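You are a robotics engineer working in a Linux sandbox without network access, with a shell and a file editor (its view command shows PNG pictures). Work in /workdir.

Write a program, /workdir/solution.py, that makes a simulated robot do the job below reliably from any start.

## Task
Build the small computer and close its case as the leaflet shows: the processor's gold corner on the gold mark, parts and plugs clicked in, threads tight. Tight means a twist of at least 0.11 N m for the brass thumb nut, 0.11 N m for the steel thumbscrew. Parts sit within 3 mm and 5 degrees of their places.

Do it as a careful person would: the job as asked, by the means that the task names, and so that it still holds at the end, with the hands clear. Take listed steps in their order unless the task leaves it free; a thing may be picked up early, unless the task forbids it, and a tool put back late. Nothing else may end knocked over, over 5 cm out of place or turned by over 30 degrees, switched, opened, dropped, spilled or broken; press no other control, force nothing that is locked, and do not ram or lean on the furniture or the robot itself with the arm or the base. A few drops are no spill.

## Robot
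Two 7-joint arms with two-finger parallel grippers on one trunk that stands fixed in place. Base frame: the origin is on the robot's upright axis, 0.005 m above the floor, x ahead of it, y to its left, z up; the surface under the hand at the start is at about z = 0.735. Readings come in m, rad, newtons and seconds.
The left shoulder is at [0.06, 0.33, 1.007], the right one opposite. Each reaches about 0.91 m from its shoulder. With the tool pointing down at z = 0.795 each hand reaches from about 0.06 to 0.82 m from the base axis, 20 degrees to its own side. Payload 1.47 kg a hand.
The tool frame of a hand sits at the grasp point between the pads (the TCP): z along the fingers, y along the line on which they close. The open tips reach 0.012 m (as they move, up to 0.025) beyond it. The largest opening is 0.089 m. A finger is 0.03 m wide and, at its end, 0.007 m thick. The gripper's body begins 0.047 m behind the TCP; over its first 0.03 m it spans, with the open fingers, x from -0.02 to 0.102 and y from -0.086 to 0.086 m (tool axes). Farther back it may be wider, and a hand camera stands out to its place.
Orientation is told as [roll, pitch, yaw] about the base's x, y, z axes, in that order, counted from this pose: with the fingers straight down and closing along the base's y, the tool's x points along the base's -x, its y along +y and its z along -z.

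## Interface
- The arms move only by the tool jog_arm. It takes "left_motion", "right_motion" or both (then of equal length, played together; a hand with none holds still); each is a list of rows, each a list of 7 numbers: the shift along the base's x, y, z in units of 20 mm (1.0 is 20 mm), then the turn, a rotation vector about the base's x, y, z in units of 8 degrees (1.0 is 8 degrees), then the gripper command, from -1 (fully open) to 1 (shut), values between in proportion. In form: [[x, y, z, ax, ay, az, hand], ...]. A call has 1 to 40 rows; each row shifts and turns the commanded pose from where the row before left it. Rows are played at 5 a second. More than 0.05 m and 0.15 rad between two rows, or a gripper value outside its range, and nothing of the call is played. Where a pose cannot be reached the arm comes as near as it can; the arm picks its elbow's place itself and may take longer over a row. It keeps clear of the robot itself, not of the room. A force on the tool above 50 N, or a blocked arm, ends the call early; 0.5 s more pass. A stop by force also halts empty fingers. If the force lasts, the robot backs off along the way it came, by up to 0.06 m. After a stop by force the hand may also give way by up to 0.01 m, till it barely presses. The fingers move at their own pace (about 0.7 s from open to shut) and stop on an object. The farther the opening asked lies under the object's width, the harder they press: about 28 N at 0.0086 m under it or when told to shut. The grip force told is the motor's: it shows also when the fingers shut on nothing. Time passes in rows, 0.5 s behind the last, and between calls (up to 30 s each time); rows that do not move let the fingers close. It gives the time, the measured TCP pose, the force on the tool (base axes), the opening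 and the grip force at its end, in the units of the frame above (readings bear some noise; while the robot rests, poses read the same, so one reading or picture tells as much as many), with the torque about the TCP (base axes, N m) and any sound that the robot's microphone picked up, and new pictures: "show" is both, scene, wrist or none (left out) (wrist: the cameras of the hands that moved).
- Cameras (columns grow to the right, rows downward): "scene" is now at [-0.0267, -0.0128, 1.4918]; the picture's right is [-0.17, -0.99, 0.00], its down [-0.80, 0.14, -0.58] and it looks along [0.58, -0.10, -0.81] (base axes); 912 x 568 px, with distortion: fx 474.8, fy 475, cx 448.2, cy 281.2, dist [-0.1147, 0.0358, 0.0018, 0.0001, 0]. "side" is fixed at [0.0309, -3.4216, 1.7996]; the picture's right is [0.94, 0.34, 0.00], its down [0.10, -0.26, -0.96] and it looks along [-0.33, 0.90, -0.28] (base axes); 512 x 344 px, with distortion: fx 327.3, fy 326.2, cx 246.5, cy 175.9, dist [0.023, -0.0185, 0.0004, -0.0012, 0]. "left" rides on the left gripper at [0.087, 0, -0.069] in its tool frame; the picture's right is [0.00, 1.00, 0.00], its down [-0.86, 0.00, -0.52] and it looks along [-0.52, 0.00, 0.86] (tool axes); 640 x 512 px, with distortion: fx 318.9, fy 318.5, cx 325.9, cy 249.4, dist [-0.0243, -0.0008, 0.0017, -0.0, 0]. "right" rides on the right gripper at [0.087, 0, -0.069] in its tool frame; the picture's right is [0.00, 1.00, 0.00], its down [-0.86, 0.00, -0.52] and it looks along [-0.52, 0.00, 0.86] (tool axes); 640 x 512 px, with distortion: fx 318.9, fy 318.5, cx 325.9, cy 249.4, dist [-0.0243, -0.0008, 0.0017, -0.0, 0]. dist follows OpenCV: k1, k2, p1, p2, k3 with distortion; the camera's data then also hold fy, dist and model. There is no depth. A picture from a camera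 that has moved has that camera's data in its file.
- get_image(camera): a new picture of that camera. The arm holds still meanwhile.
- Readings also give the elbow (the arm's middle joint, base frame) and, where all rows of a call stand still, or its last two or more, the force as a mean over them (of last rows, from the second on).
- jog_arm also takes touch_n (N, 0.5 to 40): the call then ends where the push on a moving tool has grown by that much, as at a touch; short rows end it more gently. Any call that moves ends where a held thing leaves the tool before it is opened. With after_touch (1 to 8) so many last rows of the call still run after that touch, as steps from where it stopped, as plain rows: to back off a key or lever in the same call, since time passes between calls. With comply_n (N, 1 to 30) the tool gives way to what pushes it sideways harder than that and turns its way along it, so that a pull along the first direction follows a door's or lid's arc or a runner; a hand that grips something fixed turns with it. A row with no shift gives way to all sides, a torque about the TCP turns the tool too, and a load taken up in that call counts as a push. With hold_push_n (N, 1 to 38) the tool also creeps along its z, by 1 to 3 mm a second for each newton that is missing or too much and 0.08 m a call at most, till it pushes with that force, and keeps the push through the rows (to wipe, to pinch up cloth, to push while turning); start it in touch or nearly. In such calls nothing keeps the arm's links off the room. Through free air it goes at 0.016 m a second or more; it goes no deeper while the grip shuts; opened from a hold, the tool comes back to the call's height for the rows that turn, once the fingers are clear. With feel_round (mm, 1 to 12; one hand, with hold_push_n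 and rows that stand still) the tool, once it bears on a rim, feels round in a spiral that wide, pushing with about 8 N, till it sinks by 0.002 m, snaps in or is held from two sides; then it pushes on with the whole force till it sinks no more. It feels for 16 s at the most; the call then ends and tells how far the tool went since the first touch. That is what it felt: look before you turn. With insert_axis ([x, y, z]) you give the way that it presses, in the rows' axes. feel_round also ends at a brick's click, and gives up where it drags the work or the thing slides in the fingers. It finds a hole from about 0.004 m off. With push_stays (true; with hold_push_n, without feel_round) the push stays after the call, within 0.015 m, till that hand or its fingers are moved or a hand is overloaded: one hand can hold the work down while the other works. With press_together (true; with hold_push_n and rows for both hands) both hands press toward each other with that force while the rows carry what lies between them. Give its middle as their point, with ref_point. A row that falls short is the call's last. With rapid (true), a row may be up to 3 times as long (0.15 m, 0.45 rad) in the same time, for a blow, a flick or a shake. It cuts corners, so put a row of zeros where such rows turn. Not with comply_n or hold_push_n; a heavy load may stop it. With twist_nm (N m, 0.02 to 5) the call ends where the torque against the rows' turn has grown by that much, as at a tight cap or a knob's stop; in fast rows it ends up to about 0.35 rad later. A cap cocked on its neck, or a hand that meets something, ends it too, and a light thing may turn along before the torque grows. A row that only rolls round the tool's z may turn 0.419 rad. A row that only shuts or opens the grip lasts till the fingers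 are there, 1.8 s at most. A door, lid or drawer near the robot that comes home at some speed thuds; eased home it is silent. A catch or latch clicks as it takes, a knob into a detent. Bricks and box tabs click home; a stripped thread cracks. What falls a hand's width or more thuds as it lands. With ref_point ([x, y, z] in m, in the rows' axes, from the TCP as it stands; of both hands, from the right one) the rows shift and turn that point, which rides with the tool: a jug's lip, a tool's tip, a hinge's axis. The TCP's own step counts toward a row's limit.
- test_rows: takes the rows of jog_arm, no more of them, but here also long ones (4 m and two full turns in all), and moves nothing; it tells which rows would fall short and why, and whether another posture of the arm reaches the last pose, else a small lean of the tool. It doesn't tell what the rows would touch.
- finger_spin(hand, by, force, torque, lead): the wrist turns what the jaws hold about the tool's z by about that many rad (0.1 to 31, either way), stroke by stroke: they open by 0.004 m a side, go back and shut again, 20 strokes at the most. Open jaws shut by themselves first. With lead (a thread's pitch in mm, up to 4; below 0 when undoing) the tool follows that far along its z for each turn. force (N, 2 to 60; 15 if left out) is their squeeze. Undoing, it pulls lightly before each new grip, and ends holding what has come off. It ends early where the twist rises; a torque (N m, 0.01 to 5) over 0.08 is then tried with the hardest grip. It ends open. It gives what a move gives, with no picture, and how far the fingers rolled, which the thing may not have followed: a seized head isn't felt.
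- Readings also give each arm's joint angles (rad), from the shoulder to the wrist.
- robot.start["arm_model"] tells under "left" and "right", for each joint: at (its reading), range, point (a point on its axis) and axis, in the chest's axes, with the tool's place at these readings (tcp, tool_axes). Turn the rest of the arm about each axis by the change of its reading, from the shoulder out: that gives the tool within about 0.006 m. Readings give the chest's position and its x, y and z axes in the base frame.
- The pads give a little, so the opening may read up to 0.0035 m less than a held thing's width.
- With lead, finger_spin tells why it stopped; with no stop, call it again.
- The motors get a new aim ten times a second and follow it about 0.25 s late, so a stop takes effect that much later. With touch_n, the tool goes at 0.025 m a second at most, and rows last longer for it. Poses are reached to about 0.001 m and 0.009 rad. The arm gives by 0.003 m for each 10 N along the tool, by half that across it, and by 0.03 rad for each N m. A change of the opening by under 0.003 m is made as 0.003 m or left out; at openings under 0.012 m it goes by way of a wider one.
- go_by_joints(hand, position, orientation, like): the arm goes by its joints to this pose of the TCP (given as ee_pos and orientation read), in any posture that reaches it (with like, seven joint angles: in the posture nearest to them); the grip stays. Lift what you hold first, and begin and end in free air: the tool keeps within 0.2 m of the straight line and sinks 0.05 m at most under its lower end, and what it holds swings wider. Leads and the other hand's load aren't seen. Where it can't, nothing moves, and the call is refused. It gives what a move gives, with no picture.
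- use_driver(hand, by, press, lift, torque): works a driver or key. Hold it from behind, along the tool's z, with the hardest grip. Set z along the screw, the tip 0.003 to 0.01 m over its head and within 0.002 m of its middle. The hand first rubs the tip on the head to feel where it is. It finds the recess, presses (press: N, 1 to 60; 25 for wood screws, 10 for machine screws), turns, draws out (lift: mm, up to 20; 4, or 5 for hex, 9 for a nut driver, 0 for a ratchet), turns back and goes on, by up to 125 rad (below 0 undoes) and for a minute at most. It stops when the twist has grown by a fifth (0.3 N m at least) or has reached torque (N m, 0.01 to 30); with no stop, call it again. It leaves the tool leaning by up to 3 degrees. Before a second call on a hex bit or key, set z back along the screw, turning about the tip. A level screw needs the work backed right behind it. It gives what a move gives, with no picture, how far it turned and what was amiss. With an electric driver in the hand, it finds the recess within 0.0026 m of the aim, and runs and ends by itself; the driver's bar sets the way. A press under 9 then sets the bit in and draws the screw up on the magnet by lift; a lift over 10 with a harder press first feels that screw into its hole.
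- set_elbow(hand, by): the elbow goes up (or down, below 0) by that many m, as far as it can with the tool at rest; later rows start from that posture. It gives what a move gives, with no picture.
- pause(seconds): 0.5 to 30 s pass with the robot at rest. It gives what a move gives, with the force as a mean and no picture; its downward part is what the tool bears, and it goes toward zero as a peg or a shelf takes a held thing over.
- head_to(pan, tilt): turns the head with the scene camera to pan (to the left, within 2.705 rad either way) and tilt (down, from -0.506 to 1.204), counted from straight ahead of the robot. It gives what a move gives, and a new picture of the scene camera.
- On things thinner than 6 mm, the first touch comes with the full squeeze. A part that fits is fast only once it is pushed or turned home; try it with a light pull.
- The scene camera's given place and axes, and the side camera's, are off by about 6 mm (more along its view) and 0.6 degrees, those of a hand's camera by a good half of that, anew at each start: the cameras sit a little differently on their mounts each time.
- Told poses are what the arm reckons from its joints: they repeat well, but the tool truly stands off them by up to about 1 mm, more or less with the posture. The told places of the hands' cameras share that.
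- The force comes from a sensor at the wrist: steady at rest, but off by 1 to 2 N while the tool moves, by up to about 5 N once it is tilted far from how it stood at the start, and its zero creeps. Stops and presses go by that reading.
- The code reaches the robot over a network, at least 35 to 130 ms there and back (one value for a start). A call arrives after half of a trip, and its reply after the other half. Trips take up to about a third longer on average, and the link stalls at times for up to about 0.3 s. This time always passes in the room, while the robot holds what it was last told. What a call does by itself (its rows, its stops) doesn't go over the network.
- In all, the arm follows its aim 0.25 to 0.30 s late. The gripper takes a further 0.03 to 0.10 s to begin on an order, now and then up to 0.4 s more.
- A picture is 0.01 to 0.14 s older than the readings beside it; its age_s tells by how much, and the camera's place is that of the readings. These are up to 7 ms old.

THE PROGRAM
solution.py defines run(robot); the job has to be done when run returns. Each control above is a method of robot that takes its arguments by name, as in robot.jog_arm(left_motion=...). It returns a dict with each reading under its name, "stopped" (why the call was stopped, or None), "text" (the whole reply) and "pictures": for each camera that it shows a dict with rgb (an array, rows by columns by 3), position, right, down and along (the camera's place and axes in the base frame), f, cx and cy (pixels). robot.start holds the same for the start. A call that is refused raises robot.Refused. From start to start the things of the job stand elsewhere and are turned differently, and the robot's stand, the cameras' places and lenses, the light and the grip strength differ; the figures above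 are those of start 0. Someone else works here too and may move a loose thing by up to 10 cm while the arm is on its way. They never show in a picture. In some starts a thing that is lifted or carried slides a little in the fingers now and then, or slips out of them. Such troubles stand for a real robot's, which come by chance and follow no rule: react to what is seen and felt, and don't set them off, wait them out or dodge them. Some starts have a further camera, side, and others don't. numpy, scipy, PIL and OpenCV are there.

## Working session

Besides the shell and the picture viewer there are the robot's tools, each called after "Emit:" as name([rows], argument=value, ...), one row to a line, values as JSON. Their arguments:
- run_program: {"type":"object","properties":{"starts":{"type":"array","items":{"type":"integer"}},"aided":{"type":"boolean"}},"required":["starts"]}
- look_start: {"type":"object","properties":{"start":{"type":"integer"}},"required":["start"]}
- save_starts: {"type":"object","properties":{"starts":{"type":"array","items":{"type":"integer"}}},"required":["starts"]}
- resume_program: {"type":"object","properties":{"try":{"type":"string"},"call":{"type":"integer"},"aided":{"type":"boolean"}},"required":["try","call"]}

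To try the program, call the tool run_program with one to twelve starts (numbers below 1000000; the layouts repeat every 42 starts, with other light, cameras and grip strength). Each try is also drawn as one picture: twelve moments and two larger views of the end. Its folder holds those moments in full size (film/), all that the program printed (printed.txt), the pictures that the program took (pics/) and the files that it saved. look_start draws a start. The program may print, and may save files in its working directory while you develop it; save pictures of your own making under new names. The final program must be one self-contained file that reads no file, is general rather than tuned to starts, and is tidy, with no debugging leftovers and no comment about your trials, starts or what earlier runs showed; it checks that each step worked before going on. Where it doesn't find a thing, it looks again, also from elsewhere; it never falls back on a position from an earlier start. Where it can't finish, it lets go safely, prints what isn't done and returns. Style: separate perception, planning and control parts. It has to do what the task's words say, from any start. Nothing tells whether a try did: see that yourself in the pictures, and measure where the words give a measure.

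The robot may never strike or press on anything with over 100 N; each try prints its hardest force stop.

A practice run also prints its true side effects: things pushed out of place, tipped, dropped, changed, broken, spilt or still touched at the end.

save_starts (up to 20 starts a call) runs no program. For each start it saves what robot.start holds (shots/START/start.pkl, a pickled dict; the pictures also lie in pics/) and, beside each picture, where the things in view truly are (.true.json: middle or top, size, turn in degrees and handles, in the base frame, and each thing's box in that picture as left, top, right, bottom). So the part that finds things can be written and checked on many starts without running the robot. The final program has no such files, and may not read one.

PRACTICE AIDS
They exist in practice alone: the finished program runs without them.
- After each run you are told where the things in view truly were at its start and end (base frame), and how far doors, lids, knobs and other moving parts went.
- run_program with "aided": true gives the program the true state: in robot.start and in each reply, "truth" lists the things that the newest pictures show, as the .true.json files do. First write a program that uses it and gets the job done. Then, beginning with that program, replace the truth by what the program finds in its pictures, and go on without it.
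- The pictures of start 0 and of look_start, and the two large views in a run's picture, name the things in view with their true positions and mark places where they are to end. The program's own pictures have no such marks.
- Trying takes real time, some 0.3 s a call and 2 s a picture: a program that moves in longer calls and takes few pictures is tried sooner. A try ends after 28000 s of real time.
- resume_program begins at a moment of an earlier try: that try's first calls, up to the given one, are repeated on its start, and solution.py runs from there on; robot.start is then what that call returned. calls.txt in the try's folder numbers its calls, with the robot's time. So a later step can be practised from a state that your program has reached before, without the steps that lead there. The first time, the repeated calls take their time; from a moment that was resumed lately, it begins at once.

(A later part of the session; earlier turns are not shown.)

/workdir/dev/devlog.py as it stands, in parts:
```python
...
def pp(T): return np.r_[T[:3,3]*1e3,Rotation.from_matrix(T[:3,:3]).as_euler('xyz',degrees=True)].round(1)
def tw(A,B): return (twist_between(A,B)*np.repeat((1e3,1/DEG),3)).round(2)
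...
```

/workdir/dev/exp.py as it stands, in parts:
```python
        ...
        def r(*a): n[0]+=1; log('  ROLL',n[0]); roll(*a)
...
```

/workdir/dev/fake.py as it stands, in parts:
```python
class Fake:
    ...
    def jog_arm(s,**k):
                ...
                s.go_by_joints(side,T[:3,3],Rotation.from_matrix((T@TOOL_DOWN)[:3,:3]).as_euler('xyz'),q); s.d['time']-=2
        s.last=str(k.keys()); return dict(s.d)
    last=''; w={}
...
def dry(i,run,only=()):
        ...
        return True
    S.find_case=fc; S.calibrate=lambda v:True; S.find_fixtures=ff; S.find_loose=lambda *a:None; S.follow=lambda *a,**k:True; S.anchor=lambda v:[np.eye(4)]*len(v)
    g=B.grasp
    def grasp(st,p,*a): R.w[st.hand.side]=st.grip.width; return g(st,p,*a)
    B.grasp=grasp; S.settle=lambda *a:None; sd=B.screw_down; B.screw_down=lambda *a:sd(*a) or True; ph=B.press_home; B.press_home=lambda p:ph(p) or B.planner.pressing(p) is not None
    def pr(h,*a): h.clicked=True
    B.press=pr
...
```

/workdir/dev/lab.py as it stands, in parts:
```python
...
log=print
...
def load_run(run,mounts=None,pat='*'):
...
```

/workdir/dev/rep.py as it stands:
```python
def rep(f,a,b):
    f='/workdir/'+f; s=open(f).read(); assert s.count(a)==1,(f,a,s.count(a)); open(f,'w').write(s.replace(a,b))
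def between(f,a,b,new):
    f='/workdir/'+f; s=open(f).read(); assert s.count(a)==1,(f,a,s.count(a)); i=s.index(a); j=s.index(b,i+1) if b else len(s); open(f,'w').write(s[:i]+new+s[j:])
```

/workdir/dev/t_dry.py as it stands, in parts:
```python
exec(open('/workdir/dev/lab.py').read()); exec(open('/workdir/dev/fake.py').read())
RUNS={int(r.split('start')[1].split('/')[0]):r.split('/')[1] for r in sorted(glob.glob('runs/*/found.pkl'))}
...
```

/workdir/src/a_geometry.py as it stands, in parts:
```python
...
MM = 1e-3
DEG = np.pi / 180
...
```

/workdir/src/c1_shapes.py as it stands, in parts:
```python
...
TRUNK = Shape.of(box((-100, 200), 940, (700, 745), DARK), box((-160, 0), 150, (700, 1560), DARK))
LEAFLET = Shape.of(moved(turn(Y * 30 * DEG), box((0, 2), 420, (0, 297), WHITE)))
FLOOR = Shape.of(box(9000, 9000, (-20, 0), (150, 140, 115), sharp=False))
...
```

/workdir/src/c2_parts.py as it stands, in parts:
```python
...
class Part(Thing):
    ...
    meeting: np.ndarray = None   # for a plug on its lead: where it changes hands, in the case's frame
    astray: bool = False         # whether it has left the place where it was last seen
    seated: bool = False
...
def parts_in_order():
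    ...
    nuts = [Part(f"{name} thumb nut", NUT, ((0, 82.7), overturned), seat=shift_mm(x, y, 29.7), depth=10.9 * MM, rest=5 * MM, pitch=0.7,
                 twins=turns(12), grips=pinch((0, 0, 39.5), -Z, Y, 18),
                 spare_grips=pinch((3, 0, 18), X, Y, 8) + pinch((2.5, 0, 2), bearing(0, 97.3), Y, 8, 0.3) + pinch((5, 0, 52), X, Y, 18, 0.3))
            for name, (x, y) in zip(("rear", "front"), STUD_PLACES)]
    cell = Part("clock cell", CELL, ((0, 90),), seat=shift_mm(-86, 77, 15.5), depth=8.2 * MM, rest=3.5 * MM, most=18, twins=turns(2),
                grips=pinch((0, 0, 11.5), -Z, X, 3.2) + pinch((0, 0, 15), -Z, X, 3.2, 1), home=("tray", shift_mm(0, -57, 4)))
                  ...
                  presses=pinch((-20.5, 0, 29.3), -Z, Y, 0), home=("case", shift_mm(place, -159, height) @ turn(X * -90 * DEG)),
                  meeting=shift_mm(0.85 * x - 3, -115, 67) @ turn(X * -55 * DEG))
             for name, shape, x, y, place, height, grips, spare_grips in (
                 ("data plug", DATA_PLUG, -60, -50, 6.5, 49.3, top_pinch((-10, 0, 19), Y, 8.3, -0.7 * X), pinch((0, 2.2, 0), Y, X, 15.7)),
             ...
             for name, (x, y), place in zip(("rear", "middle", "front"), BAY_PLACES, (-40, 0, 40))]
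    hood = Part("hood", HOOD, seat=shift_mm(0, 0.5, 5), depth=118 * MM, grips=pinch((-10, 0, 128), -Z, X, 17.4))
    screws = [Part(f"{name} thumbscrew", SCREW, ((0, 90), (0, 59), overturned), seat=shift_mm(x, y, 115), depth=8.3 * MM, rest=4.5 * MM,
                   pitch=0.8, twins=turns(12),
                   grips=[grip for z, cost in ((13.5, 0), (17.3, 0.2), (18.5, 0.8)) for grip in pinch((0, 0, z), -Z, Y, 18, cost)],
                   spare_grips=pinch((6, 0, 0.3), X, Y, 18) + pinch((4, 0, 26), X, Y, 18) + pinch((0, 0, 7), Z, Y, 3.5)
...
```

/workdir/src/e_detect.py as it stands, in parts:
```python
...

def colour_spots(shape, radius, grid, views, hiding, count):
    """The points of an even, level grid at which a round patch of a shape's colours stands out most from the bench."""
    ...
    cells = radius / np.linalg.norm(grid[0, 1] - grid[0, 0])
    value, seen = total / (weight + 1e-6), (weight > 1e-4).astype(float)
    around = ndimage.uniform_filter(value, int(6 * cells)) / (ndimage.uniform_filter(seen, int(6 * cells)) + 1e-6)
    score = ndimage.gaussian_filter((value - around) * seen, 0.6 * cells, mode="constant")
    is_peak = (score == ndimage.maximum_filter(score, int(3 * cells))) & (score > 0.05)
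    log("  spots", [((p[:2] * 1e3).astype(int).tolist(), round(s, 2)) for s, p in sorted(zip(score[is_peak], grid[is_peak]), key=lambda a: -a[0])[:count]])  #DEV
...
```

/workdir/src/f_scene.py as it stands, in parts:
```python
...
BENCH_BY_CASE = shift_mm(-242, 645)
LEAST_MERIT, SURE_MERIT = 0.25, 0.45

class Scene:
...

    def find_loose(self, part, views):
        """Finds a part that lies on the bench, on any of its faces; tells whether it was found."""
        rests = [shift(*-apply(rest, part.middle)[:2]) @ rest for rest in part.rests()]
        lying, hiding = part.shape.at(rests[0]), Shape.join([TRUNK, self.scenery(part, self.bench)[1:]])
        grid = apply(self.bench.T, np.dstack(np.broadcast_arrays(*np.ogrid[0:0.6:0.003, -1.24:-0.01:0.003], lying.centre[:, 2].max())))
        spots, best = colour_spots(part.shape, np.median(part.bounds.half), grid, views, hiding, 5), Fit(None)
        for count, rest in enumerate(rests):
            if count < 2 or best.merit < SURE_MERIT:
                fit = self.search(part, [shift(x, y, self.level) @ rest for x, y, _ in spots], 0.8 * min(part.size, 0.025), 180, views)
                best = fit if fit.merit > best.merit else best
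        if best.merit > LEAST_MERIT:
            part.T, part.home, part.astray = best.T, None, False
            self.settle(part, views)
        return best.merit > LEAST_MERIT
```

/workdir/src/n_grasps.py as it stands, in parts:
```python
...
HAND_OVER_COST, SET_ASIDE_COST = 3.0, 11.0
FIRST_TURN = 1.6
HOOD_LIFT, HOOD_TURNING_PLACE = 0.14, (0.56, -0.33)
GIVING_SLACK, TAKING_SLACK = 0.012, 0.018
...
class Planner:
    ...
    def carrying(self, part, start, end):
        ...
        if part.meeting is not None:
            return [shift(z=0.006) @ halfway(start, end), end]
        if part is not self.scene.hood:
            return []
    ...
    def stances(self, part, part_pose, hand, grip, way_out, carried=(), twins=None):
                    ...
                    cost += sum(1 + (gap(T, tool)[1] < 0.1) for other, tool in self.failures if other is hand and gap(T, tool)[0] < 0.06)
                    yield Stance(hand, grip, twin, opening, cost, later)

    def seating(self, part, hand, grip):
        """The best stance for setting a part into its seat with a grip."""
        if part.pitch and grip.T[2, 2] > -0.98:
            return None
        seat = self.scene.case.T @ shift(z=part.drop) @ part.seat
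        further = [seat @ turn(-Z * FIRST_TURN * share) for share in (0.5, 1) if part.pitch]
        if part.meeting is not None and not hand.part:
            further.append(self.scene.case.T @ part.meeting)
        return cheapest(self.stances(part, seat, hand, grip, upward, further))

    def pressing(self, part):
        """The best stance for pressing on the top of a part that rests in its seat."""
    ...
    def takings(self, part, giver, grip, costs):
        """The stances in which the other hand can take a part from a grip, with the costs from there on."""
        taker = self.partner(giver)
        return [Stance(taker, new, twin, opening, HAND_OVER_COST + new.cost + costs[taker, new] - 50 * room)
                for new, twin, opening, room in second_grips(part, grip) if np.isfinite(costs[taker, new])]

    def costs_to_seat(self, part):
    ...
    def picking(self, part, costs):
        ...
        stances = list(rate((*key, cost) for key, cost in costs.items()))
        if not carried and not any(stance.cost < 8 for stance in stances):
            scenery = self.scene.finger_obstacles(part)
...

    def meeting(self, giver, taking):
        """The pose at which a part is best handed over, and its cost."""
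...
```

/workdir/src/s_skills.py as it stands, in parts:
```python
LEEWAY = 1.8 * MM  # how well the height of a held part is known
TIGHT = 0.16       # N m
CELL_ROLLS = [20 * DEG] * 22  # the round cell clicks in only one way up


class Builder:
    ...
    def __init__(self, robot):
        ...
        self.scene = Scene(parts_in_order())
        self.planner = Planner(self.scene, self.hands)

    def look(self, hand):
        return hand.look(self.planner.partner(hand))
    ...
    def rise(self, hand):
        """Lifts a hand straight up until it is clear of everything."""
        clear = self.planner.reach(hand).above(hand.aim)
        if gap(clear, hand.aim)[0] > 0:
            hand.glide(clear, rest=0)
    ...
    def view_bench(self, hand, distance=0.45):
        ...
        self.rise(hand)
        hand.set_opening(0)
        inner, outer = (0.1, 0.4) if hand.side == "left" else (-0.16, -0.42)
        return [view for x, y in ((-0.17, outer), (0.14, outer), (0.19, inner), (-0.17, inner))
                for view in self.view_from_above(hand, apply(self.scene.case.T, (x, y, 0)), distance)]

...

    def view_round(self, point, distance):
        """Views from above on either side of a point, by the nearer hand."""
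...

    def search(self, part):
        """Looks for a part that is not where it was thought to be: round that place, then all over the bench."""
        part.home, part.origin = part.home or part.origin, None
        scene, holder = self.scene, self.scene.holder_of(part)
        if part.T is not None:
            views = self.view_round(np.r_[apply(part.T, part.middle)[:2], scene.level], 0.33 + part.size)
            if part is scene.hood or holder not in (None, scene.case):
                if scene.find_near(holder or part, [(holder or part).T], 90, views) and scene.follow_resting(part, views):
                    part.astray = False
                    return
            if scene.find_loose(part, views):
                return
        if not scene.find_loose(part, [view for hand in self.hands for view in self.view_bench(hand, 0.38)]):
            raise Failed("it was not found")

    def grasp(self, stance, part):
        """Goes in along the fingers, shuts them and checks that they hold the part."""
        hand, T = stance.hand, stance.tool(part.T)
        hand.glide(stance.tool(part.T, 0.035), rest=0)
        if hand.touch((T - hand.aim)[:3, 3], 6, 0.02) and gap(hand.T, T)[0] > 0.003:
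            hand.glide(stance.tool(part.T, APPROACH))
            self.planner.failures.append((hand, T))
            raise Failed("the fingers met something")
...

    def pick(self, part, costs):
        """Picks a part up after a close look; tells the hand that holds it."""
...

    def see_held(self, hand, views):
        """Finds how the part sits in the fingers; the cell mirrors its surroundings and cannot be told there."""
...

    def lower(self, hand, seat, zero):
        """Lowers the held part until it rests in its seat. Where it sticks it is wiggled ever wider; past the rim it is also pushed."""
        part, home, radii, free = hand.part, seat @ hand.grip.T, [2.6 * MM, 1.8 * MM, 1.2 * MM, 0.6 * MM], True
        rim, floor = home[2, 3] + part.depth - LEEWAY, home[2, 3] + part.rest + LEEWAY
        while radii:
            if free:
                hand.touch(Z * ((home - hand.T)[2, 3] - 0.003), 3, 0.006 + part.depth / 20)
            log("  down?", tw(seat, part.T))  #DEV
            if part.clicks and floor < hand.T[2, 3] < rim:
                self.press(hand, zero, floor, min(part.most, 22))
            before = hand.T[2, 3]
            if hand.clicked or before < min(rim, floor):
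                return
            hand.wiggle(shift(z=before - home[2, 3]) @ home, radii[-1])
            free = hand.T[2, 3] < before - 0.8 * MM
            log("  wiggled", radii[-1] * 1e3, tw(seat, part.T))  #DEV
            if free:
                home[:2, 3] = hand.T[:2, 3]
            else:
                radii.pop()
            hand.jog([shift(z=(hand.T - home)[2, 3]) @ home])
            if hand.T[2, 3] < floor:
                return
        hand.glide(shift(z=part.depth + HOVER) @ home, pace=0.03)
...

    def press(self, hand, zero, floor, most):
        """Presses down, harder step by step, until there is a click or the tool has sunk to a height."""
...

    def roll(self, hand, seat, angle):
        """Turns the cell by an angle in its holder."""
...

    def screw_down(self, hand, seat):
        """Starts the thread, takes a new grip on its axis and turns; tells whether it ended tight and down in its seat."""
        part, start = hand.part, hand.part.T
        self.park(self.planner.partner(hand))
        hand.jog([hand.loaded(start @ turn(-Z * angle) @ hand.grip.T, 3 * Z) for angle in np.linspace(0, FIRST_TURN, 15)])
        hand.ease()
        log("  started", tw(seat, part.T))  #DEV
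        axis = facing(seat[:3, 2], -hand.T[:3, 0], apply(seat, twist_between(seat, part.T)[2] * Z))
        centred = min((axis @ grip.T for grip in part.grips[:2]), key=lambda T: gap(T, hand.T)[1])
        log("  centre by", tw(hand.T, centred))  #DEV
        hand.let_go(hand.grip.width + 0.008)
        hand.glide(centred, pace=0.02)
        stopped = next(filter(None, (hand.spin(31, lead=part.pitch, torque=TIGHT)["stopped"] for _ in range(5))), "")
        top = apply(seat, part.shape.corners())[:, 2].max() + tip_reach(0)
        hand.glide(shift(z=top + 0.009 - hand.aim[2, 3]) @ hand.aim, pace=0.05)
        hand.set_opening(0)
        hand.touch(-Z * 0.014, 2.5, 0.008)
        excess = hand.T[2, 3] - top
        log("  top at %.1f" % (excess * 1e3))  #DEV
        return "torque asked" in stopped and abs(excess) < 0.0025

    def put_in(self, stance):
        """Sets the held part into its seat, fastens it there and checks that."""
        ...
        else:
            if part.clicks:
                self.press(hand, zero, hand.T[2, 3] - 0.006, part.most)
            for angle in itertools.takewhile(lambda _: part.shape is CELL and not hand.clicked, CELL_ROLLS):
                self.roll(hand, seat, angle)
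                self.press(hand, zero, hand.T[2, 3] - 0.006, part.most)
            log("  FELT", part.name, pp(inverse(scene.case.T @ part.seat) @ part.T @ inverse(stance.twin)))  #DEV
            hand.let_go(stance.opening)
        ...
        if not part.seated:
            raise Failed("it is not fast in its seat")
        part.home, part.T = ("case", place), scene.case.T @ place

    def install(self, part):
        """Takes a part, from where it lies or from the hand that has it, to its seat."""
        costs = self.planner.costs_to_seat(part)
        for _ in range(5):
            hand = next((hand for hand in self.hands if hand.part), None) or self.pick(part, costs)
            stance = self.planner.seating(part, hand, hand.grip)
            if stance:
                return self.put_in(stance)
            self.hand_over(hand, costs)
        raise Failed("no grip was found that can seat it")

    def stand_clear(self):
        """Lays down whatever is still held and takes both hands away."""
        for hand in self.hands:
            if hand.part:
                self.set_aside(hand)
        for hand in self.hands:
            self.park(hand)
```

View /tmp/m.png

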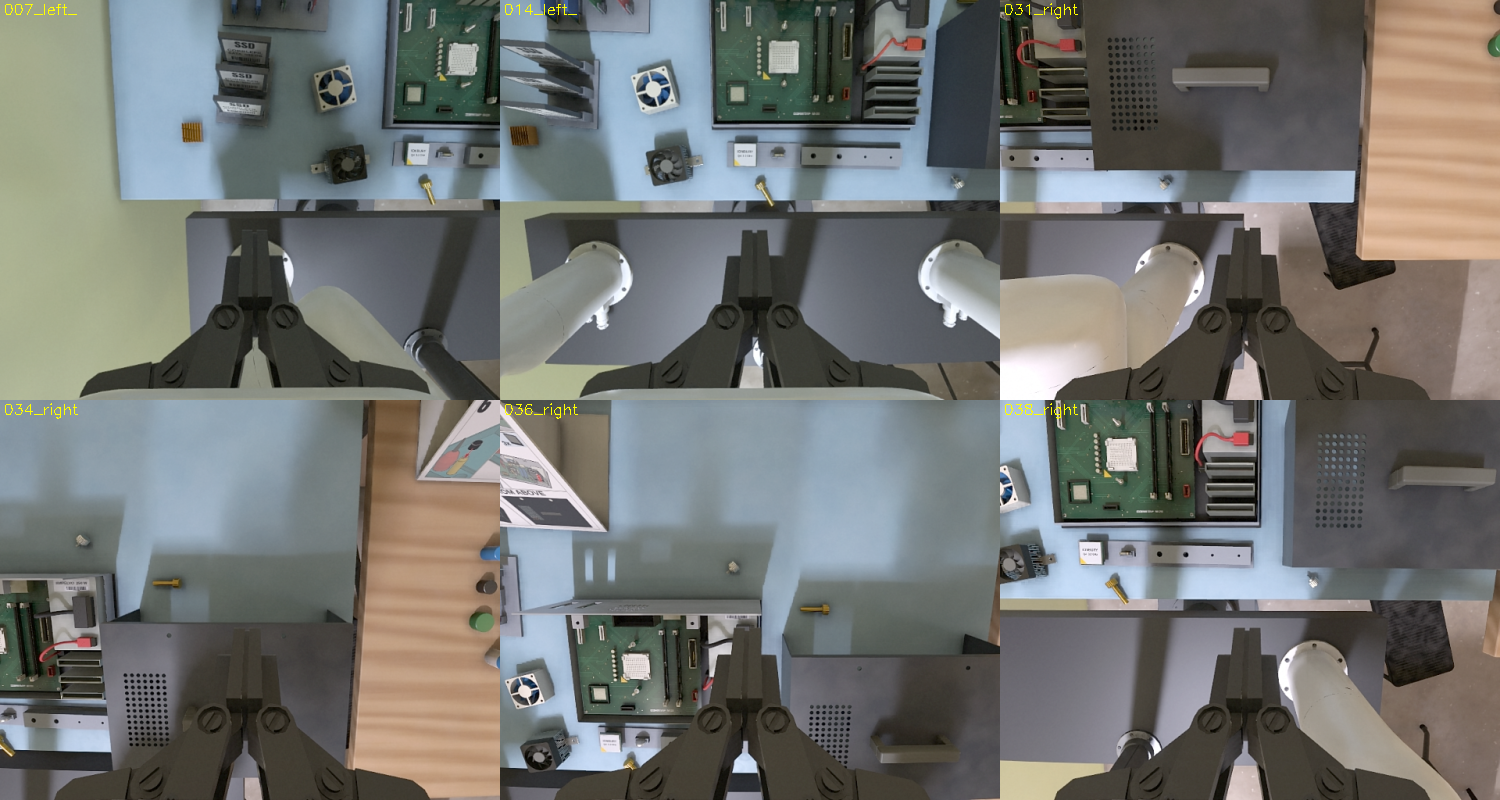

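```bash
cd /workdir && python3 - <<'E'
exec(open('/workdir/dev/rep.py').read())
between('src/e_detect.py',"    value, seen = total / (weight + 1e-6), (weight","    is_peak =",'''    value = ndimage.gaussian_filter(np.where(weight > 1e-4, total / (weight + 1e-6), -0.2), 0.4 * cells)
    score = ndimage.gaussian_filter(ndimage.white_tophat(value, int(4 * cells)), 0.45 * cells)
''')
rep('src/c1_shapes.py',"box((0, 2), 420, (0, 297), WHITE)))","box((0, 2), 420, (0, 297), WHITE)),\n                   *(box((x, 150), 420, (0, 1.7 * x), GREY, sharp=False) for x in (25, 60, 100)))")
E
cat > dev/t_spots.py <<'E'
exec(open('/workdir/dev/lab.py').read())
cv2.setNumThreads(1); log=lambda *a:None
RUNS={int(r.split('start')[1]):os.path.basename(r) for r in sorted(glob.glob('runs/00[68]_*')+glob.glob('runs/01[67]_*'))}
for i in map(int,sys.argv[1:]):
    M,F=pickle.load(open(f'known/{i}.pkl','rb')); V=load_run(RUNS[i],M,'*survey')+load_run(RUNS[i],M,'*cal'); S=Scene(parts_in_order()); K={}
    for t,T in zip(S.things,F):
        if isinstance(t,Part) and not t.home and t is not S.hood: K[t]=T
        else: t.T=T
    o='%2d'%i
    for p in sorted(K,key=lambda p:-np.prod(p.bounds.half)):
        hiding=Shape.join([TRUNK,S.scenery(p,S.bench)[1:]]); z=p.shape.at(p.rests()[0]).centre[:,2].max()
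        grid=apply(S.bench.T,np.dstack(np.broadcast_arrays(*np.ogrid[0:0.6:0.003,-1.24:-0.01:0.003],z)))
        L=[]; log=lambda a,b:L.extend(b)
        colour_spots(p.shape,np.median(p.bounds.half),grid,V,hiding,8)
        true=[apply(T,q.middle)[:2]*1e3 for q,T in K.items() if q.shape is p.shape and T is not None]
        ok=[any(np.linalg.norm(np.array(xy)-t)<p.size*1e3 for t in true) for xy,s in L]
        if 'front' not in p.name and ('right' not in p.name or K[p] is None): o+=' | '+p.name[-4:]+' '+''.join('x' if k else '.' for k in ok)+' %.2f/%.2f'%(min([s for (xy,s),k in zip(L,ok) if k],default=0),max([s for (xy,s),k in zip(L,ok) if not k],default=0))+(str(L[:2]) if not any(ok) else '')
        p.T=K[p]
    print(o)
E
export OMP_NUM_THREADS=1 OPENBLAS_NUM_THREADS=1; python3 dev/t_spots.py $(seq 0 10) > /tmp/a & python3 dev/t_spots.py $(seq 11 21) > /tmp/b; wait; cat /tmp/a /tmp/b
```

```text
 0 | oler ...x.... 0.60/0.65 |  fan .x...... 0.36/0.50 | sink x....... 1.50/0.85 |  nut xx...... 1.02/0.83 | crew ...xx... 0.55/0.70
 1 | oler x....... 0.66/0.65 |  fan x....... 0.47/0.43 | sink x....... 1.20/0.84 |  nut xx...... 0.70/0.65 | crew .....xx. 0.61/0.76
 2 | oler .x...... 0.46/0.47 |  fan ...x.... 0.19/0.37 | sink x....... 1.18/0.74 |  nut xx...... 0.78/0.63 | crew .x...... 0.40/0.58 | crew ........ 0.00/0.58[([919, -609], 0.58), ([815, -279], 0.36)]
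 3 | oler ........ 0.00/0.72[([294, -430], 0.72), ([183, 637], 0.65)] |  fan .x...... 0.38/0.42 | sink x....... 1.06/0.89 |  nut xxx..... 0.92/0.85 | crew .......x 0.42/0.81
 4 | oler ..x..... 0.58/0.75 |  fan ..x..... 0.30/0.32 | sink x....... 1.37/1.18 |  nut x...x... 0.66/0.75 | crew ..xx.... 0.54/0.70
 5 | oler ..x..... 0.54/0.58 |  fan ..x..... 0.31/0.42 | sink x....... 1.22/0.83 |  nut xx...... 0.92/0.76 | crew ........ 0.00/0.55[([984, 547], 0.55), ([678, -649], 0.53)]
 6 | oler ........ 0.00/0.65[([398, 627], 0.65), ([574, 387], 0.61)] |  fan x....... 0.35/0.34 | sink x....... 1.20/0.79 |  nut xx...... 1.17/1.01 | crew ........ 0.00/0.53[([161, -560], 0.53), ([399, 627], 0.49)]
 7 | oler x....... 0.91/0.86 |  fan .x...... 0.53/0.57 | sink x....... 1.48/1.17 |  nut xx...... 1.21/0.64 | crew ..x..... 0.76/0.79
 8 | oler ........ 0.00/0.65[([699, 437], 0.65), ([260, -529], 0.57)] |  fan .x...... 0.31/0.32 | sink x....... 1.29/0.72 |  nut xxx..... 0.62/0.50 | crew ...x..x. 0.34/0.49
 9 | oler ...x.... 0.57/0.60 |  fan x....... 0.30/0.28 | sink x....... 1.17/0.69 |  nut xx...... 1.04/0.52 | crew .x.x.... 0.45/0.60
10 | oler ........ 0.00/0.62[([772, 667], 0.62), ([898, -520], 0.55)] |  fan .x...... 0.37/0.41 | sink x....... 1.29/0.64 |  nut xxx.x... 0.75/0.78 | crew ...xx... 0.49/0.54
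11 | oler .....x.. 0.47/0.58 |  fan x....... 0.23/0.22 | sink x....... 0.99/0.64 |  nut xx...... 1.02/0.44 | crew x....... 0.50/0.40
12 | oler ...x.... 0.56/0.61 |  fan x....... 0.43/0.29 | sink x....... 1.18/0.68 |  nut xx...... 1.05/0.42 | crew .xx..... 0.56/0.71
13 | oler ....x... 0.46/0.53 |  fan x....... 0.43/0.34 | sink x....... 1.51/0.63 |  nut xx...... 1.12/0.57 | crew x.x..... 0.61/0.61
14 | oler .......x 0.37/0.60 |  fan x....... 0.28/0.24 | sink x....... 1.39/0.74 |  nut xx...... 0.84/0.54 | crew xx...... 0.51/0.46
15 | oler .x...... 0.55/0.56 |  fan ..x..... 0.27/0.29 | sink x....... 1.38/0.77 |  nut xx...... 0.62/0.60 | crew .xx..... 0.53/0.62
16 | oler ...x.... 0.56/0.63 |  fan x....... 0.43/0.35 | sink x....... 1.21/0.87 |  nut xx...... 0.84/0.54 | crew x....... 0.62/0.43
17 | oler ........ 0.00/0.55[([602, -434], 0.55), ([790, 627], 0.55)] |  fan x....... 0.26/0.24 | sink x....... 0.79/0.57 |  nut xx...... 0.69/0.52 | crew x..x.... 0.36/0.39
18 | oler ........ 0.00/0.67[([229, -460], 0.67), ([202, -629], 0.62)] |  fan .x...... 0.25/0.29 | sink x....... 1.13/0.76 |  nut xx...... 0.99/0.46 | crew xx...... 0.48/0.40
19 | oler .x...... 0.62/0.73 |  fan x....... 0.42/0.23 | sink x....... 1.37/0.90 |  nut xx...x.. 0.54/0.59 | crew ........ 0.00/0.50[([195, 566], 0.5), ([615, 94], 0.43)] | crew ........ 0.00/0.50[([195, 566], 0.5), ([615, 94], 0.43)]
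20 | oler ..x..... 0.46/0.53 |  fan ........ 0.00/0.28[([244, 372], 0.28), ([256, 147], 0.25)] | sink x....... 1.38/0.78 |  nut xxx..... 0.73/0.43 | crew xx...... 0.41/0.41
21 | oler x....... 0.57/0.54 |  fan .x...... 0.23/0.25 | sink x....... 1.07/0.73 |  nut xx...... 0.75/0.57 | crew x....... 0.57/0.45
```

```bash
cd /workdir && cat > /tmp/t3.py <<'E'
exec(open('/workdir/dev/lab.py').read())
import inspect
src=open('src/e_detect.py').read(); a=src.index('def colour_spots'); b=src.index('    value = ndimage.gaussian'); exec(src[:a]+src[a:b]+'    return total,weight,cells\n')
cv2.setNumThreads(1); log=lambda *a:None
RUNS={int(r.split('start')[1]):os.path.basename(r) for r in sorted(glob.glob('runs/00[68]_*')+glob.glob('runs/01[67]_*'))}
D=[]
for i in range(22):
    M,F=pickle.load(open(f'known/{i}.pkl','rb')); V=load_run(RUNS[i],M,'*survey')+load_run(RUNS[i],M,'*cal'); S=Scene(parts_in_order()); K={}
    for t,T in zip(S.things,F):
        if isinstance(t,Part) and not t.home and t is not S.hood: K[t]=T
        else: t.T=T
    for p in sorted(K,key=lambda p:-np.prod(p.bounds.half)):
        if 'front' not in p.name and 'right' not in p.name:
            hiding=Shape.join([TRUNK,S.scenery(p,S.bench)[1:]]); z=p.shape.at(p.rests()[0]).centre[:,2].max()
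            grid=apply(S.bench.T,np.dstack(np.broadcast_arrays(*np.ogrid[0:0.6:0.003,-1.24:-0.01:0.003],z)))
            D.append((i,p.name[-4:],grid[...,:2].astype('f4'),*colour_spots(p.shape,np.median(p.bounds.half),grid,V,hiding,8),[apply(T,q.middle)[:2] for q,T in K.items() if q.shape is p.shape and T is not None],p.size))
        p.T=K[p]
pickle.dump(D,open('/tmp/D.pkl','wb'))
E
python3 /tmp/t3.py; cat > /tmp/t4.py <<'E'
import pickle,numpy as np,warnings; from scipy import ndimage; warnings.simplefilter('ignore')
D=pickle.load(open('/tmp/D.pkl','rb'))
def old(total,weight,cells):
    value, seen = total / (weight + 1e-6), (weight > 1e-4).astype(float)
    around = ndimage.uniform_filter(value, int(6 * cells)) / (ndimage.uniform_filter(seen, int(6 * cells)) + 1e-6)
    return ndimage.gaussian_filter((value - around) * seen, 0.6 * cells, mode="constant")
def ring(k,R,w=1):
    def f(total,weight,cells):
        s=old(total,weight,cells)
        r=np.sort([ndimage.shift(s,R*cells*np.array((np.cos(a),np.sin(a))),order=0) for a in np.arange(12)*np.pi/6],0)
        return s-w*np.maximum(r[k],0) if w>0 else s+w*r[k]
    return f
for name,f in [('old',old)]+[(str(a),ring(*a)) for a in ((9,2.2),(10,2.2),(11,2.2),(10,1.8),(10,2.8),(10,2.2,-1),(10,2.2,1.5))]:
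    o={}
    for i,n,grid,total,weight,cells,true,size in D:
        if i==19 and n=='crew': true=true+[np.array((.6,-.19))]
        s=f(total,weight,cells); pk=(s==ndimage.maximum_filter(s,int(3*cells)))&(s>.02); P=grid[pk][np.argsort(-s[pk])]
        d=np.linalg.norm(P[:,None]-np.array(true),axis=2)<(size if i!=19 else .04)
        o[n]=o.get(n,'')+str(min(9,max((~d.any(1))[:c.argmax()].sum() if c.any() else 9 for c in d.T)))
    print(*o.values(),name)
E
python3 /tmp/t4.py
```

```text
0000001020001010003000 0000000000000000000000 0000000000000000000000 0000000000000000000000 0004011020000000100501 old
1009001020001010102000 0000000000000000000000 0000000000000000000000 0000000000000000000000 0004011000000000300101 (9, 2.2)
1007001010001010102000 0000000000000000000000 0000000000000000000000 0000000000000000000000 0004012000000000200101 (10, 2.2)
1005001010001010101000 0000000000000000000000 0000000000000000000000 3203311210220128110612 0001001000000000100001 (11, 2.2)
1008001010001010100000 0000000000000000000000 0000000000000000000000 0000000000000000000000 0004012000000000400100 (10, 1.8)
0006001040001010102000 0000000000000000000000 0000000000000000000000 0000000000000000000000 0004011010000000400101 (10, 2.8)
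2007001010001010102000 0000000000000000000000 0000000000000000000000 0000000000000001000000 0003012000000000200101 (10, 2.2, -1)
2009003050001020113000 0000000000000000000000 0000000000000000000000 0000000000000001000100 0004015100000000900001 (10, 2.2, 1.5)
```

```bash
cd /workdir && python3 - <<'E'
exec(open('/workdir/dev/rep.py').read())
between('src/e_detect.py',"    value = ndimage.gaussian_filter(np.where","    is_peak =",'''    value, seen = total / (weight + 1e-6), (weight > 1e-4).astype(float)
    around = ndimage.uniform_filter(value, int(6 * cells)) / (ndimage.uniform_filter(seen, int(6 * cells)) + 1e-6)
    score = ndimage.gaussian_filter((value - around) * seen, 0.6 * cells, mode="constant")
''')
# ---- scene
between('src/f_scene.py','    def find_loose',None,'''    def find_loose(self, part, views):
        """Finds a part that lies on the bench, on any of its faces; tells the merit of the best fit."""
        rests = [shift(*-apply(rest, part.middle)[:2]) @ rest for rest in part.rests()]
        lying, hiding = part.shape.at(rests[0]), Shape.join([TRUNK, self.scenery(part, self.bench)[1:]])
        grid = apply(self.bench.T, np.dstack(np.broadcast_arrays(*np.ogrid[0:0.6:0.003, -1.24:-0.01:0.003], lying.centre[:, 2].max())))
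        spots, best = colour_spots(part.shape, np.median(part.bounds.half), grid, views, hiding, 10 if part.pitch else 6), Fit(None)
        for count, rest in enumerate(rests):
            if count < 2 or best.merit < SURE_MERIT:
                fit = self.search(part, [shift(x, y, self.level) @ rest for x, y, _ in spots], 0.8 * min(part.size, 0.025), 180, views)
                best = fit if fit.merit > best.merit else best
        if best.merit > LEAST_MERIT:
            part.T, part.home, part.astray = best.T, None, best.merit < SURE_MERIT
            self.settle(part, views)
        return best.merit
''')
rep('src/f_scene.py','0.25, 0.45','0.25, 0.42')
# ---- parts
P='src/c2_parts.py'
rep(P,'most=18,','most=27,')
rep(P,'''                   grips=[grip for z, cost in ((13.5, 0), (17.3, 0.2), (18.5, 0.8)) for grip in pinch((0, 0, z), -Z, Y, 18, cost)],''',
'''                   grips=[grip for x, z, lean, cost in ((0, 13.5, 0, 0), (0, 17.3, 0, 0.2), (0, 18.5, 0, 0.8), (6.5, 18, 26, 1), (6.5, 20.5, 26, 1.5))
                          for grip in pinch((x, 0, z), -bearing(180, lean), Y, 18, cost)],''')
rep(P,"twins=turns(12), grips=pinch((0, 0, 39.5), -Z, Y, 18),","twins=turns(12), grips=pinch((0, 0, 39.5), -Z, Y, 18) + pinch((6.5, 0, 43), -bearing(180, 15), Y, 18, 1),")
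rep(P,"grips=pinch((-10, 0, 128), -Z, X, 17.4))","grips=top_pinch((-10, 0, 128), X, 17.4))")
# ---- planner
G='src/n_grasps.py'
rep(G,'FIRST_TURN = 1.6\n','CRAMPED_COST = 9.0\nSTROKE = 1.6  # rad of one turning stroke on a thread\n')
between(G,'    def seating(','    def pressing','''    def seating(self, part, hand, grip):
        """The best stance for setting a part into its seat with a grip."""
        if part.pitch and (grip.T[2, 2] > -0.87 or abs(grip.T[2, 1]) > 0.1):
            return None
        seat = self.scene.case.T @ shift(z=part.drop) @ part.seat
        further = [seat @ turn(-Z * STROKE * share) for share in (0.5, 1) if part.pitch]
        if part.meeting is not None and not hand.part:
            further = self.carrying(part, seat, self.scene.case.T @ part.meeting)
        return cheapest(self.stances(part, seat, hand, grip, upward, further))

''')
rep(G,'''            return [shift(z=0.006) @ halfway(start, end), end]
''','''            return [shift(*self.scene.case.T[:3, :3] @ part.detour * MM) @ halfway(start, end), end]
''')
rep(P,'''    astray: bool = False ''','''    detour: tuple = None         # for a plug: by how many mm its way bends, to clear the case and keep the lead slack
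    astray: bool = False ''')
rep(P,'''@ turn(X * -55 * DEG))
''','''@ turn(X * -55 * DEG), detour=(12, 0, 1) if x < 0 else (3, 0, 6))
''')
rep(G,'''        taker = self.partner(giver)
''','''        taker = self.partner(giver)
        if part.meeting is not None and giver.side == "left":
            return []
''')
rep(G,'''    def meeting(self, giver, taking):''','''    def picking_cost(self, part, hood_pose):
        """What it would cost to pick a part up and seat it if the hood stood at that pose."""
        hood = self.scene.hood
        hood.T, actual = hood_pose, hood.T
        stance, hood.T = self.picking(part, self.costs_to_seat(part)), actual
        return stance.cost if stance else np.inf

    def hood_removal(self):
        """The stance for taking the hood to a free place well to the right of the case."""
        hood, scenery = self.scene.hood, self.scene.scenery(self.scene.hood, self.scene.bench)
        places = [self.scene.case.T @ flat_pose(x, y, 0, yaw * DEG)
                  for x, y, yaw in itertools.product((0, 0.05, -0.05, 0.1, 0.16), (-0.43, -0.47, -0.39), (-90, 90))]
        free = [shift(z=0.012) @ T for T in places if HOOD[:1].at(T).clearance(scenery) > 0.015]
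        return cheapest(stance for T in free[:6] for grip in hood.grips
                        for stance in self.stances(hood, hood.T, self.hands[1], grip, backward, self.carrying(hood, hood.T, T)))

    def way_up(self, hand):
        """The pose above a hand at which it is clear of everything: drawn toward the shoulder if it is out of reach."""
        reach, inward = self.reach(hand), unit((hand.kinematics.shoulder - hand.aim[:3, 3]) * (1, 1, 0))
        poses = (reach.above(shift(*inward * distance) @ hand.aim) for distance in (0, 0.015, 0.03, 0.06))
        return next((T for T in poses if len(hand.kinematics.postures(T))), hand.aim)

    def meeting(self, giver, taking):''')
rep(G,'if not carried and not any(stance.cost < 8 for stance in stances):','if not carried and not any(stance.cost < CRAMPED_COST - 1 for stance in stances):')
rep(G,"yield Stance(hand, grip, twin, opening, cost, later)","yield Stance(hand, grip, twin, opening, cost + 0.1 * grip.cost, later)")
# ---- skills
S='src/s_skills.py'
rep(S,'TIGHT = 0.16       # N m\n','TIGHT = 0.16       # N m\nLEAST_STROKES, MOST_STROKES = 6, 60\n')
rep(S,'''        """Lifts a hand straight up until it is clear of everything."""
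        clear = self.planner.reach(hand).above(hand.aim)
''','''        """Lifts a hand until it is clear of everything."""
        clear = self.planner.way_up(hand)
''')
between(S,'    def search(','    def grasp(','''    def search(self, part):
        """Looks for a part that is not where it was thought to be: round that place, then all over the bench."""
        part.home, part.origin = part.home or part.origin, None
        scene, holder, views = self.scene, self.scene.holder_of(part), []
        if part.T is not None:
            views = self.view_round(part, 0.33)
            if part is scene.hood or holder not in (None, scene.case):
                if scene.find_near(holder or part, [(holder or part).T], 90, views) and scene.follow_resting(part, views):
                    part.astray = False
                    return
            if scene.find_loose(part, views) > SURE_MERIT:
                return
        distance = next(self.search_distances)
        views += [view for hand in self.hands for view in self.view_bench(hand, distance)]
        merit = scene.find_loose(part, views)
        if LEAST_MERIT < merit < SURE_MERIT:
            merit = scene.find_loose(part, views + self.view_round(part, 0.24))
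        part.astray = merit < LEAST_MERIT
        if part.astray:
            raise Failed(f"the {part.name} was not found")

''')
between(S,'    def view_round(','    def search(','''    def view_round(self, part, distance):
        """Views from above on either side of the place of a part, by the nearer hand."""
        point, distance = np.r_[apply(part.T, part.middle)[:2], self.scene.level], distance + part.size
        hand = self.hands[int(point[1] < 0)]
        self.park(self.planner.partner(hand))
        self.rise(hand)
        hand.set_opening(0)
        return [view for y in (-0.2, 0.2) for view in self.view_from_above(hand, point + distance * np.array((-0.1, y, 0)), distance)]

''')
rep(S,'''        self.planner = Planner(self.scene, self.hands)
''','''        self.planner = Planner(self.scene, self.hands)
        self.search_distances = itertools.cycle((0.38, 0.3, 0.5))
''')
between(S,'    def pick(','    def see_held','''    def pick(self, part, plan):
        """Picks a part up after a close look, in the stance that `plan` gives; tells that stance."""
        for _ in range(4):
            if part.T is None or part.astray:
                self.search(part)
            stance, planned = plan(), part.T
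            if stance is None:
                part.astray = True
                raise Failed(f"the fingers have no room to take the {part.name}")
            hand, T = stance.hand, stance.tool(part.T)
            log("  pick", hand.side, [*part.grips, *part.spare_grips, stance.grip].index(stance.grip), "cost %.2f width %.1f open %.1f" % (stance.cost, stance.grip.width * 1e3, stance.opening * 1e3), pp(T))  #DEV
            self.rise(hand)
            hand.set_opening(stance.opening)
            self.go(hand, backward(T, APPROACH), T, *stance.later)
            part.astray = not self.scene.follow_resting(part, [self.look(hand)])
            if not part.astray and np.all(np.less(gap(planned, part.T), (0.004, 0.15))):
                self.grasp(stance, part)
                hand.glide(shift(z=0.01 if stance.later else 0.03) @ hand.aim, pace=0.05)
                return stance
        raise Failed(f"it could not be told where the {part.name} lies")

    def lay_down(self, hand):
        """Lowers the held part until it touches, and lets it go."""
        hand.touch(-Z * 0.03, 2.5, 0.008)
        hand.let_go(min(hand.grip.width + 0.014, WIDEST))
        hand.glide(backward(hand.aim, APPROACH), pace=0.05)

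    def set_aside(self, hand):
        """Lays the held part down in a free place on the bench."""
        self.rise(hand)
        part, T = hand.part, self.planner.free_place(hand)
        if T is None:
            raise Failed(f"there is no free place for the {part.name}")
        log("  set aside", pp(T))  #DEV
        self.go(hand, shift(z=0.015) @ T, T)
        self.lay_down(hand)
        part.astray, part.origin = True, None

    def make_room(self, part):
        """Takes the hood away if it stands too close to a part, and the screws if they would lie too close to the closed case."""
        scene, planner, hood = self.scene, self.planner, self.scene.hood
        for other in scene.parts[-2:] if part is hood else [part]:
            if other.T is None or other.astray:
                self.search(other)
            if part is hood:
                cost = planner.picking_cost(other, scene.case.T @ hood.seat)
                if cost > CRAMPED_COST and cost > planner.picking_cost(other, hood.T) + 1:
                    self.set_aside(self.pick(other, lambda: planner.picking(other, collections.defaultdict(float))).hand)
            elif not hood.seated and hood.placed.distance(part.T[:3, 3]) < 0.12:
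                if planner.picking_cost(part, hood.T) > max(CRAMPED_COST - 1, planner.picking_cost(part, shift(y=-1) @ hood.T) + 1):
                    stance = self.pick(hood, planner.hood_removal)
                    self.park(planner.partner(stance.hand))
                    stance.hand.glide(*stance.later, pace=0.08)
                    self.lay_down(stance.hand)

''')
between(S,'    def lower(','    def press(','''    def lower(self, hand, seat, zero):
        """Lowers the held part until it rests in its seat. Where it sticks it is wiggled ever wider; past the rim it is also pushed."""
        part, home = hand.part, seat @ hand.grip.T
        rim, floor = home[2, 3] + part.depth - LEEWAY, home[2, 3] + part.rest + LEEWAY
        lowest, free = np.inf, True
        for radius in np.array((0, 0.6, 1.2, 1.8, 2.6)) * MM:
            if radius:
                hand.wiggle(shift(z=(hand.T - home)[2, 3]) @ home, radius)
                free, lowest = hand.T[2, 3] < lowest - 0.8 * MM, min(lowest, hand.T[2, 3])
                log("  wiggled %.1f" % (radius * 1e3), tw(seat, part.T), hand._reading("moment"))  #DEV
                hand.ease()
            if free and lowest > floor:
                hand.touch(Z * ((home - hand.T)[2, 3] - 0.003), 3, 0.006 + part.depth / 20)
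                lowest = min(lowest, hand.T[2, 3])
                log("  down?", tw(seat, part.T))  #DEV
            if part.clicks and lowest < rim + MM * bool(radius):
                lowest = min(lowest, self.press(hand, zero, home[2, 3] - 0.002, 22))
            if hand.clicked or lowest < (floor if radius else min(rim, floor)) and radius >= MM * (part.meeting is not None):
                return
        hand.glide(shift(z=part.depth + HOVER) @ home, pace=0.03)
        raise Failed(f"the {part.name} did not go into its seat")

''')
between(S,'    def press(','    def roll(','''    def press(self, hand, zero, floor, most, force=7):
        """Presses down, harder step by step, until there is a click or the tool has sunk to a height; tells how low it got."""
        while force <= most and not hand.clicked and hand.T[2, 3] > floor:
            before = hand.T[2, 3]
            hand.bear_down(force, zero)
            log("    pressed", force, hand.force - zero, hand._reading("moment"), "sank %.1f" % ((before - hand.T[2, 3]) * 1e3), "over floor %.1f" % ((hand.T[2, 3] - floor) * 1e3), hand.clicked)  #DEV
            force += 5 * (hand.T[2, 3] > before - 1.2 * MM)
        lowest = hand.T[2, 3]
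        hand.ease()
        return lowest

''')
rep(S,'def press(self, hand, zero, floor, most, force=7):','def press(self, hand, zero, floor, most):')
rep(S,'''how low it got."""
''','''how low it got."""
        force = 7
''')
rep(S,'''        hand.set_opening(0)
        hand.glide(shift(z=0.004) @ back, shift(z=0.004) @ forth)
        hand.grip = Grip(inverse(seat) @ forth, hand.grip.width)
''','''        if not hand.clicked:
            hand.set_opening(0)
            hand.glide(shift(z=0.004) @ back, shift(z=0.004) @ forth)

    def click_in(self, hand, seat, zero):
        """Presses the held part home. If it does not click, it must rest squarely in its seat, or it is lifted out again."""
        part = hand.part
        for angle in [0] + CELL_ROLLS * (part.shape is CELL):
            if hand.clicked:
                return
            if angle:
                self.roll(hand, seat, angle)
            self.press(hand, zero, hand.T[2, 3] - 0.006, part.most)
        if not hand.clicked:
            part.T = resting = shift(z=part.rest) @ seat
            self.see_held(hand, [self.look(each) for each in self.hands])
            if np.any(np.greater(gap(resting, part.T), (0.0025, 3.5 * DEG))):
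                hand.glide(shift(z=part.depth + HOVER) @ hand.aim, pace=0.03)
                raise Failed(f"the {part.name} stuck aslant in its seat")
''')
between(S,'    def screw_down(','    def put_in','''    def screw_down(self, hand, seat):
        """Starts the thread, then turns stroke by stroke with a new grip on its axis; tells whether it ran down and ended tight."""
        part, start, angles = hand.part, hand.part.T, np.linspace(0, STROKE, 15)
        self.park(self.planner.partner(hand))
        hand.jog([hand.loaded(start @ turn(-Z * angle) @ hand.grip.T, 3 * Z) for angle in angles])
        hand.ease()
        log("  started", tw(seat, part.T))  #DEV
        axes = [facing(seat[:3, 2], side * hand.T[:3, 0], seat[:3, 3]) for side in (1, -1)]
        axis, grip = min(itertools.product(axes, part.grips), key=lambda pair: gap(pair[0] @ pair[1].T, hand.T)[1] + 0.01 * pair[1].cost)
        arc, stops = [axis @ turn(Z * angle) @ grip.T for angle in angles], []
        log("  centre by", tw(hand.T, arc[0]))  #DEV
        while len(stops) < MOST_STROKES and stops[-2:] != [True, True]:
            hand.set_opening(grip.width + 0.008)
            hand.glide(*(T for T in arc if gap(T, arc[-1])[1] < gap(hand.T, arc[-1])[1]), rest=0)
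            hand.set_opening(0)
            m0 = hand._reading("moment")  #DEV
            stops.append(hand.jog(arc[-2::-1], rest=0, twist_nm=TIGHT)["short"])
            log("  stroke", len(stops), stops[-1], "turned %.2f" % gap(hand.T, arc[-1])[1], "F", hand.force, "M", m0, hand._reading("moment") - m0)  #DEV
        hand.let_go(grip.width + 0.008)
        return LEAST_STROKES < len(stops) < MOST_STROKES

''')
between(S,"            if part.clicks:\n                self.press(hand, zero, hand.T[2, 3] - 0.006, part.most)\n            for angle",'            log("  FELT"','''            if part.clicks:
                self.click_in(hand, seat, zero)
''')
rep(S,'raise Failed("it is not fast in its seat")','raise Failed(f"the {part.name} is not fast in its seat")')
between(S,'    def install(','    def stand_clear','''    def install(self, part):
        """Takes a part, from where it lies or from the hand that has it, to its seat."""
        for hand in self.hands:
            if hand.part not in (None, part):
                self.set_aside(hand)
        if not any(hand.part for hand in self.hands):
            self.make_room(part)
        costs = self.planner.costs_to_seat(part)
        for _ in range(5):
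            hand = next((hand for hand in self.hands if hand.part), None) or self.pick(part, lambda: self.planner.picking(part, costs)).hand
            stance = self.planner.seating(part, hand, hand.grip)
            if stance:
                return self.put_in(stance)
            self.hand_over(hand, costs)
        raise Failed(f"no grip was found that can seat the {part.name}")

''')
rep(S,"collections.defaultdict(float)","dict.fromkeys(planner.costs_to_seat(other), 0)")
rep('dev/fake.py',"S.find_loose=lambda *a:None","S.find_loose=lambda p,v:setattr(p,'astray',False) or 1")
rep('dev/fake.py',"def pr(h,*a): h.clicked=True","def pr(h,*a): h.clicked=True; return 0")
rep('dev/fake.py',"        s.last=str(k.keys()); return dict(s.d)","        s.last=str(k.keys()); return dict(s.d,stopped='twist' if 'twist_nm' in k else None)")
E
cat > dev/t_survey.py <<'E'
# redo the loose-part search of saved surveys and update known/
exec(open('/workdir/dev/lab.py').read())
cv2.setNumThreads(1); log=lambda *a:None
RUNS={int(r.split('start')[1]):os.path.basename(r) for r in sorted(glob.glob('runs/00[68]_*')+glob.glob('runs/01[678]_*/found.pkl') and glob.glob('runs/00[68]_*')+[os.path.dirname(f) for f in glob.glob('runs/01[6789]_*/found.pkl')])}
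for i in map(int,sys.argv[1:]):
    M,F=pickle.load(open(f'known/{i}.pkl','rb')); V=load_run(RUNS[i],M,'*survey')+load_run(RUNS[i],M,'*cal'); S=Scene(parts_in_order()); K={}; t0=time.time()
    for t,T in zip(S.things,F):
        if isinstance(t,Part) and not t.home and t is not S.hood: K[t]=T
        else: t.T=T
    o='%2d'%i
    for p in sorted(K,key=lambda p:-np.prod(p.bounds.half)):
        m=S.find_loose(p,V); o+=' %s %.2f'%(p.name[-4:],m)
        if p.T is not None and not any(T is not None and q.shape is p.shape and np.linalg.norm(apply(T,p.middle)-apply(p.T,p.middle))<.004 for q,T in K.items()): o+=' NEW%s'%(apply(p.T,p.middle)*1e3).round()
    print(o,round(time.time()-t0)); pickle.dump((M,[t.T for t in S.things]),open(f'known/{i}.pkl','wb'))
E
export OMP_NUM_THREADS=1 OPENBLAS_NUM_THREADS=1; python3 dev/t_survey.py 2 & python3 dev/t_survey.py 17 19; wait
```

```text
 2 oler 0.53  fan 0.80 sink 0.53  nut 0.72  nut 0.71 crew 0.52 crew 0.41 NEW[ 482. -138.  754.] 27
17 oler 0.50  fan 0.67 sink 0.58 NEW[293. 327. 745.]  nut 0.69  nut 0.72 crew 0.71 crew 0.62 29
19 oler 0.53  fan 0.76 sink 0.48  nut 0.68  nut 0.57 crew 0.67 NEW[ 610. -182.  739.] crew 0.53 26
```

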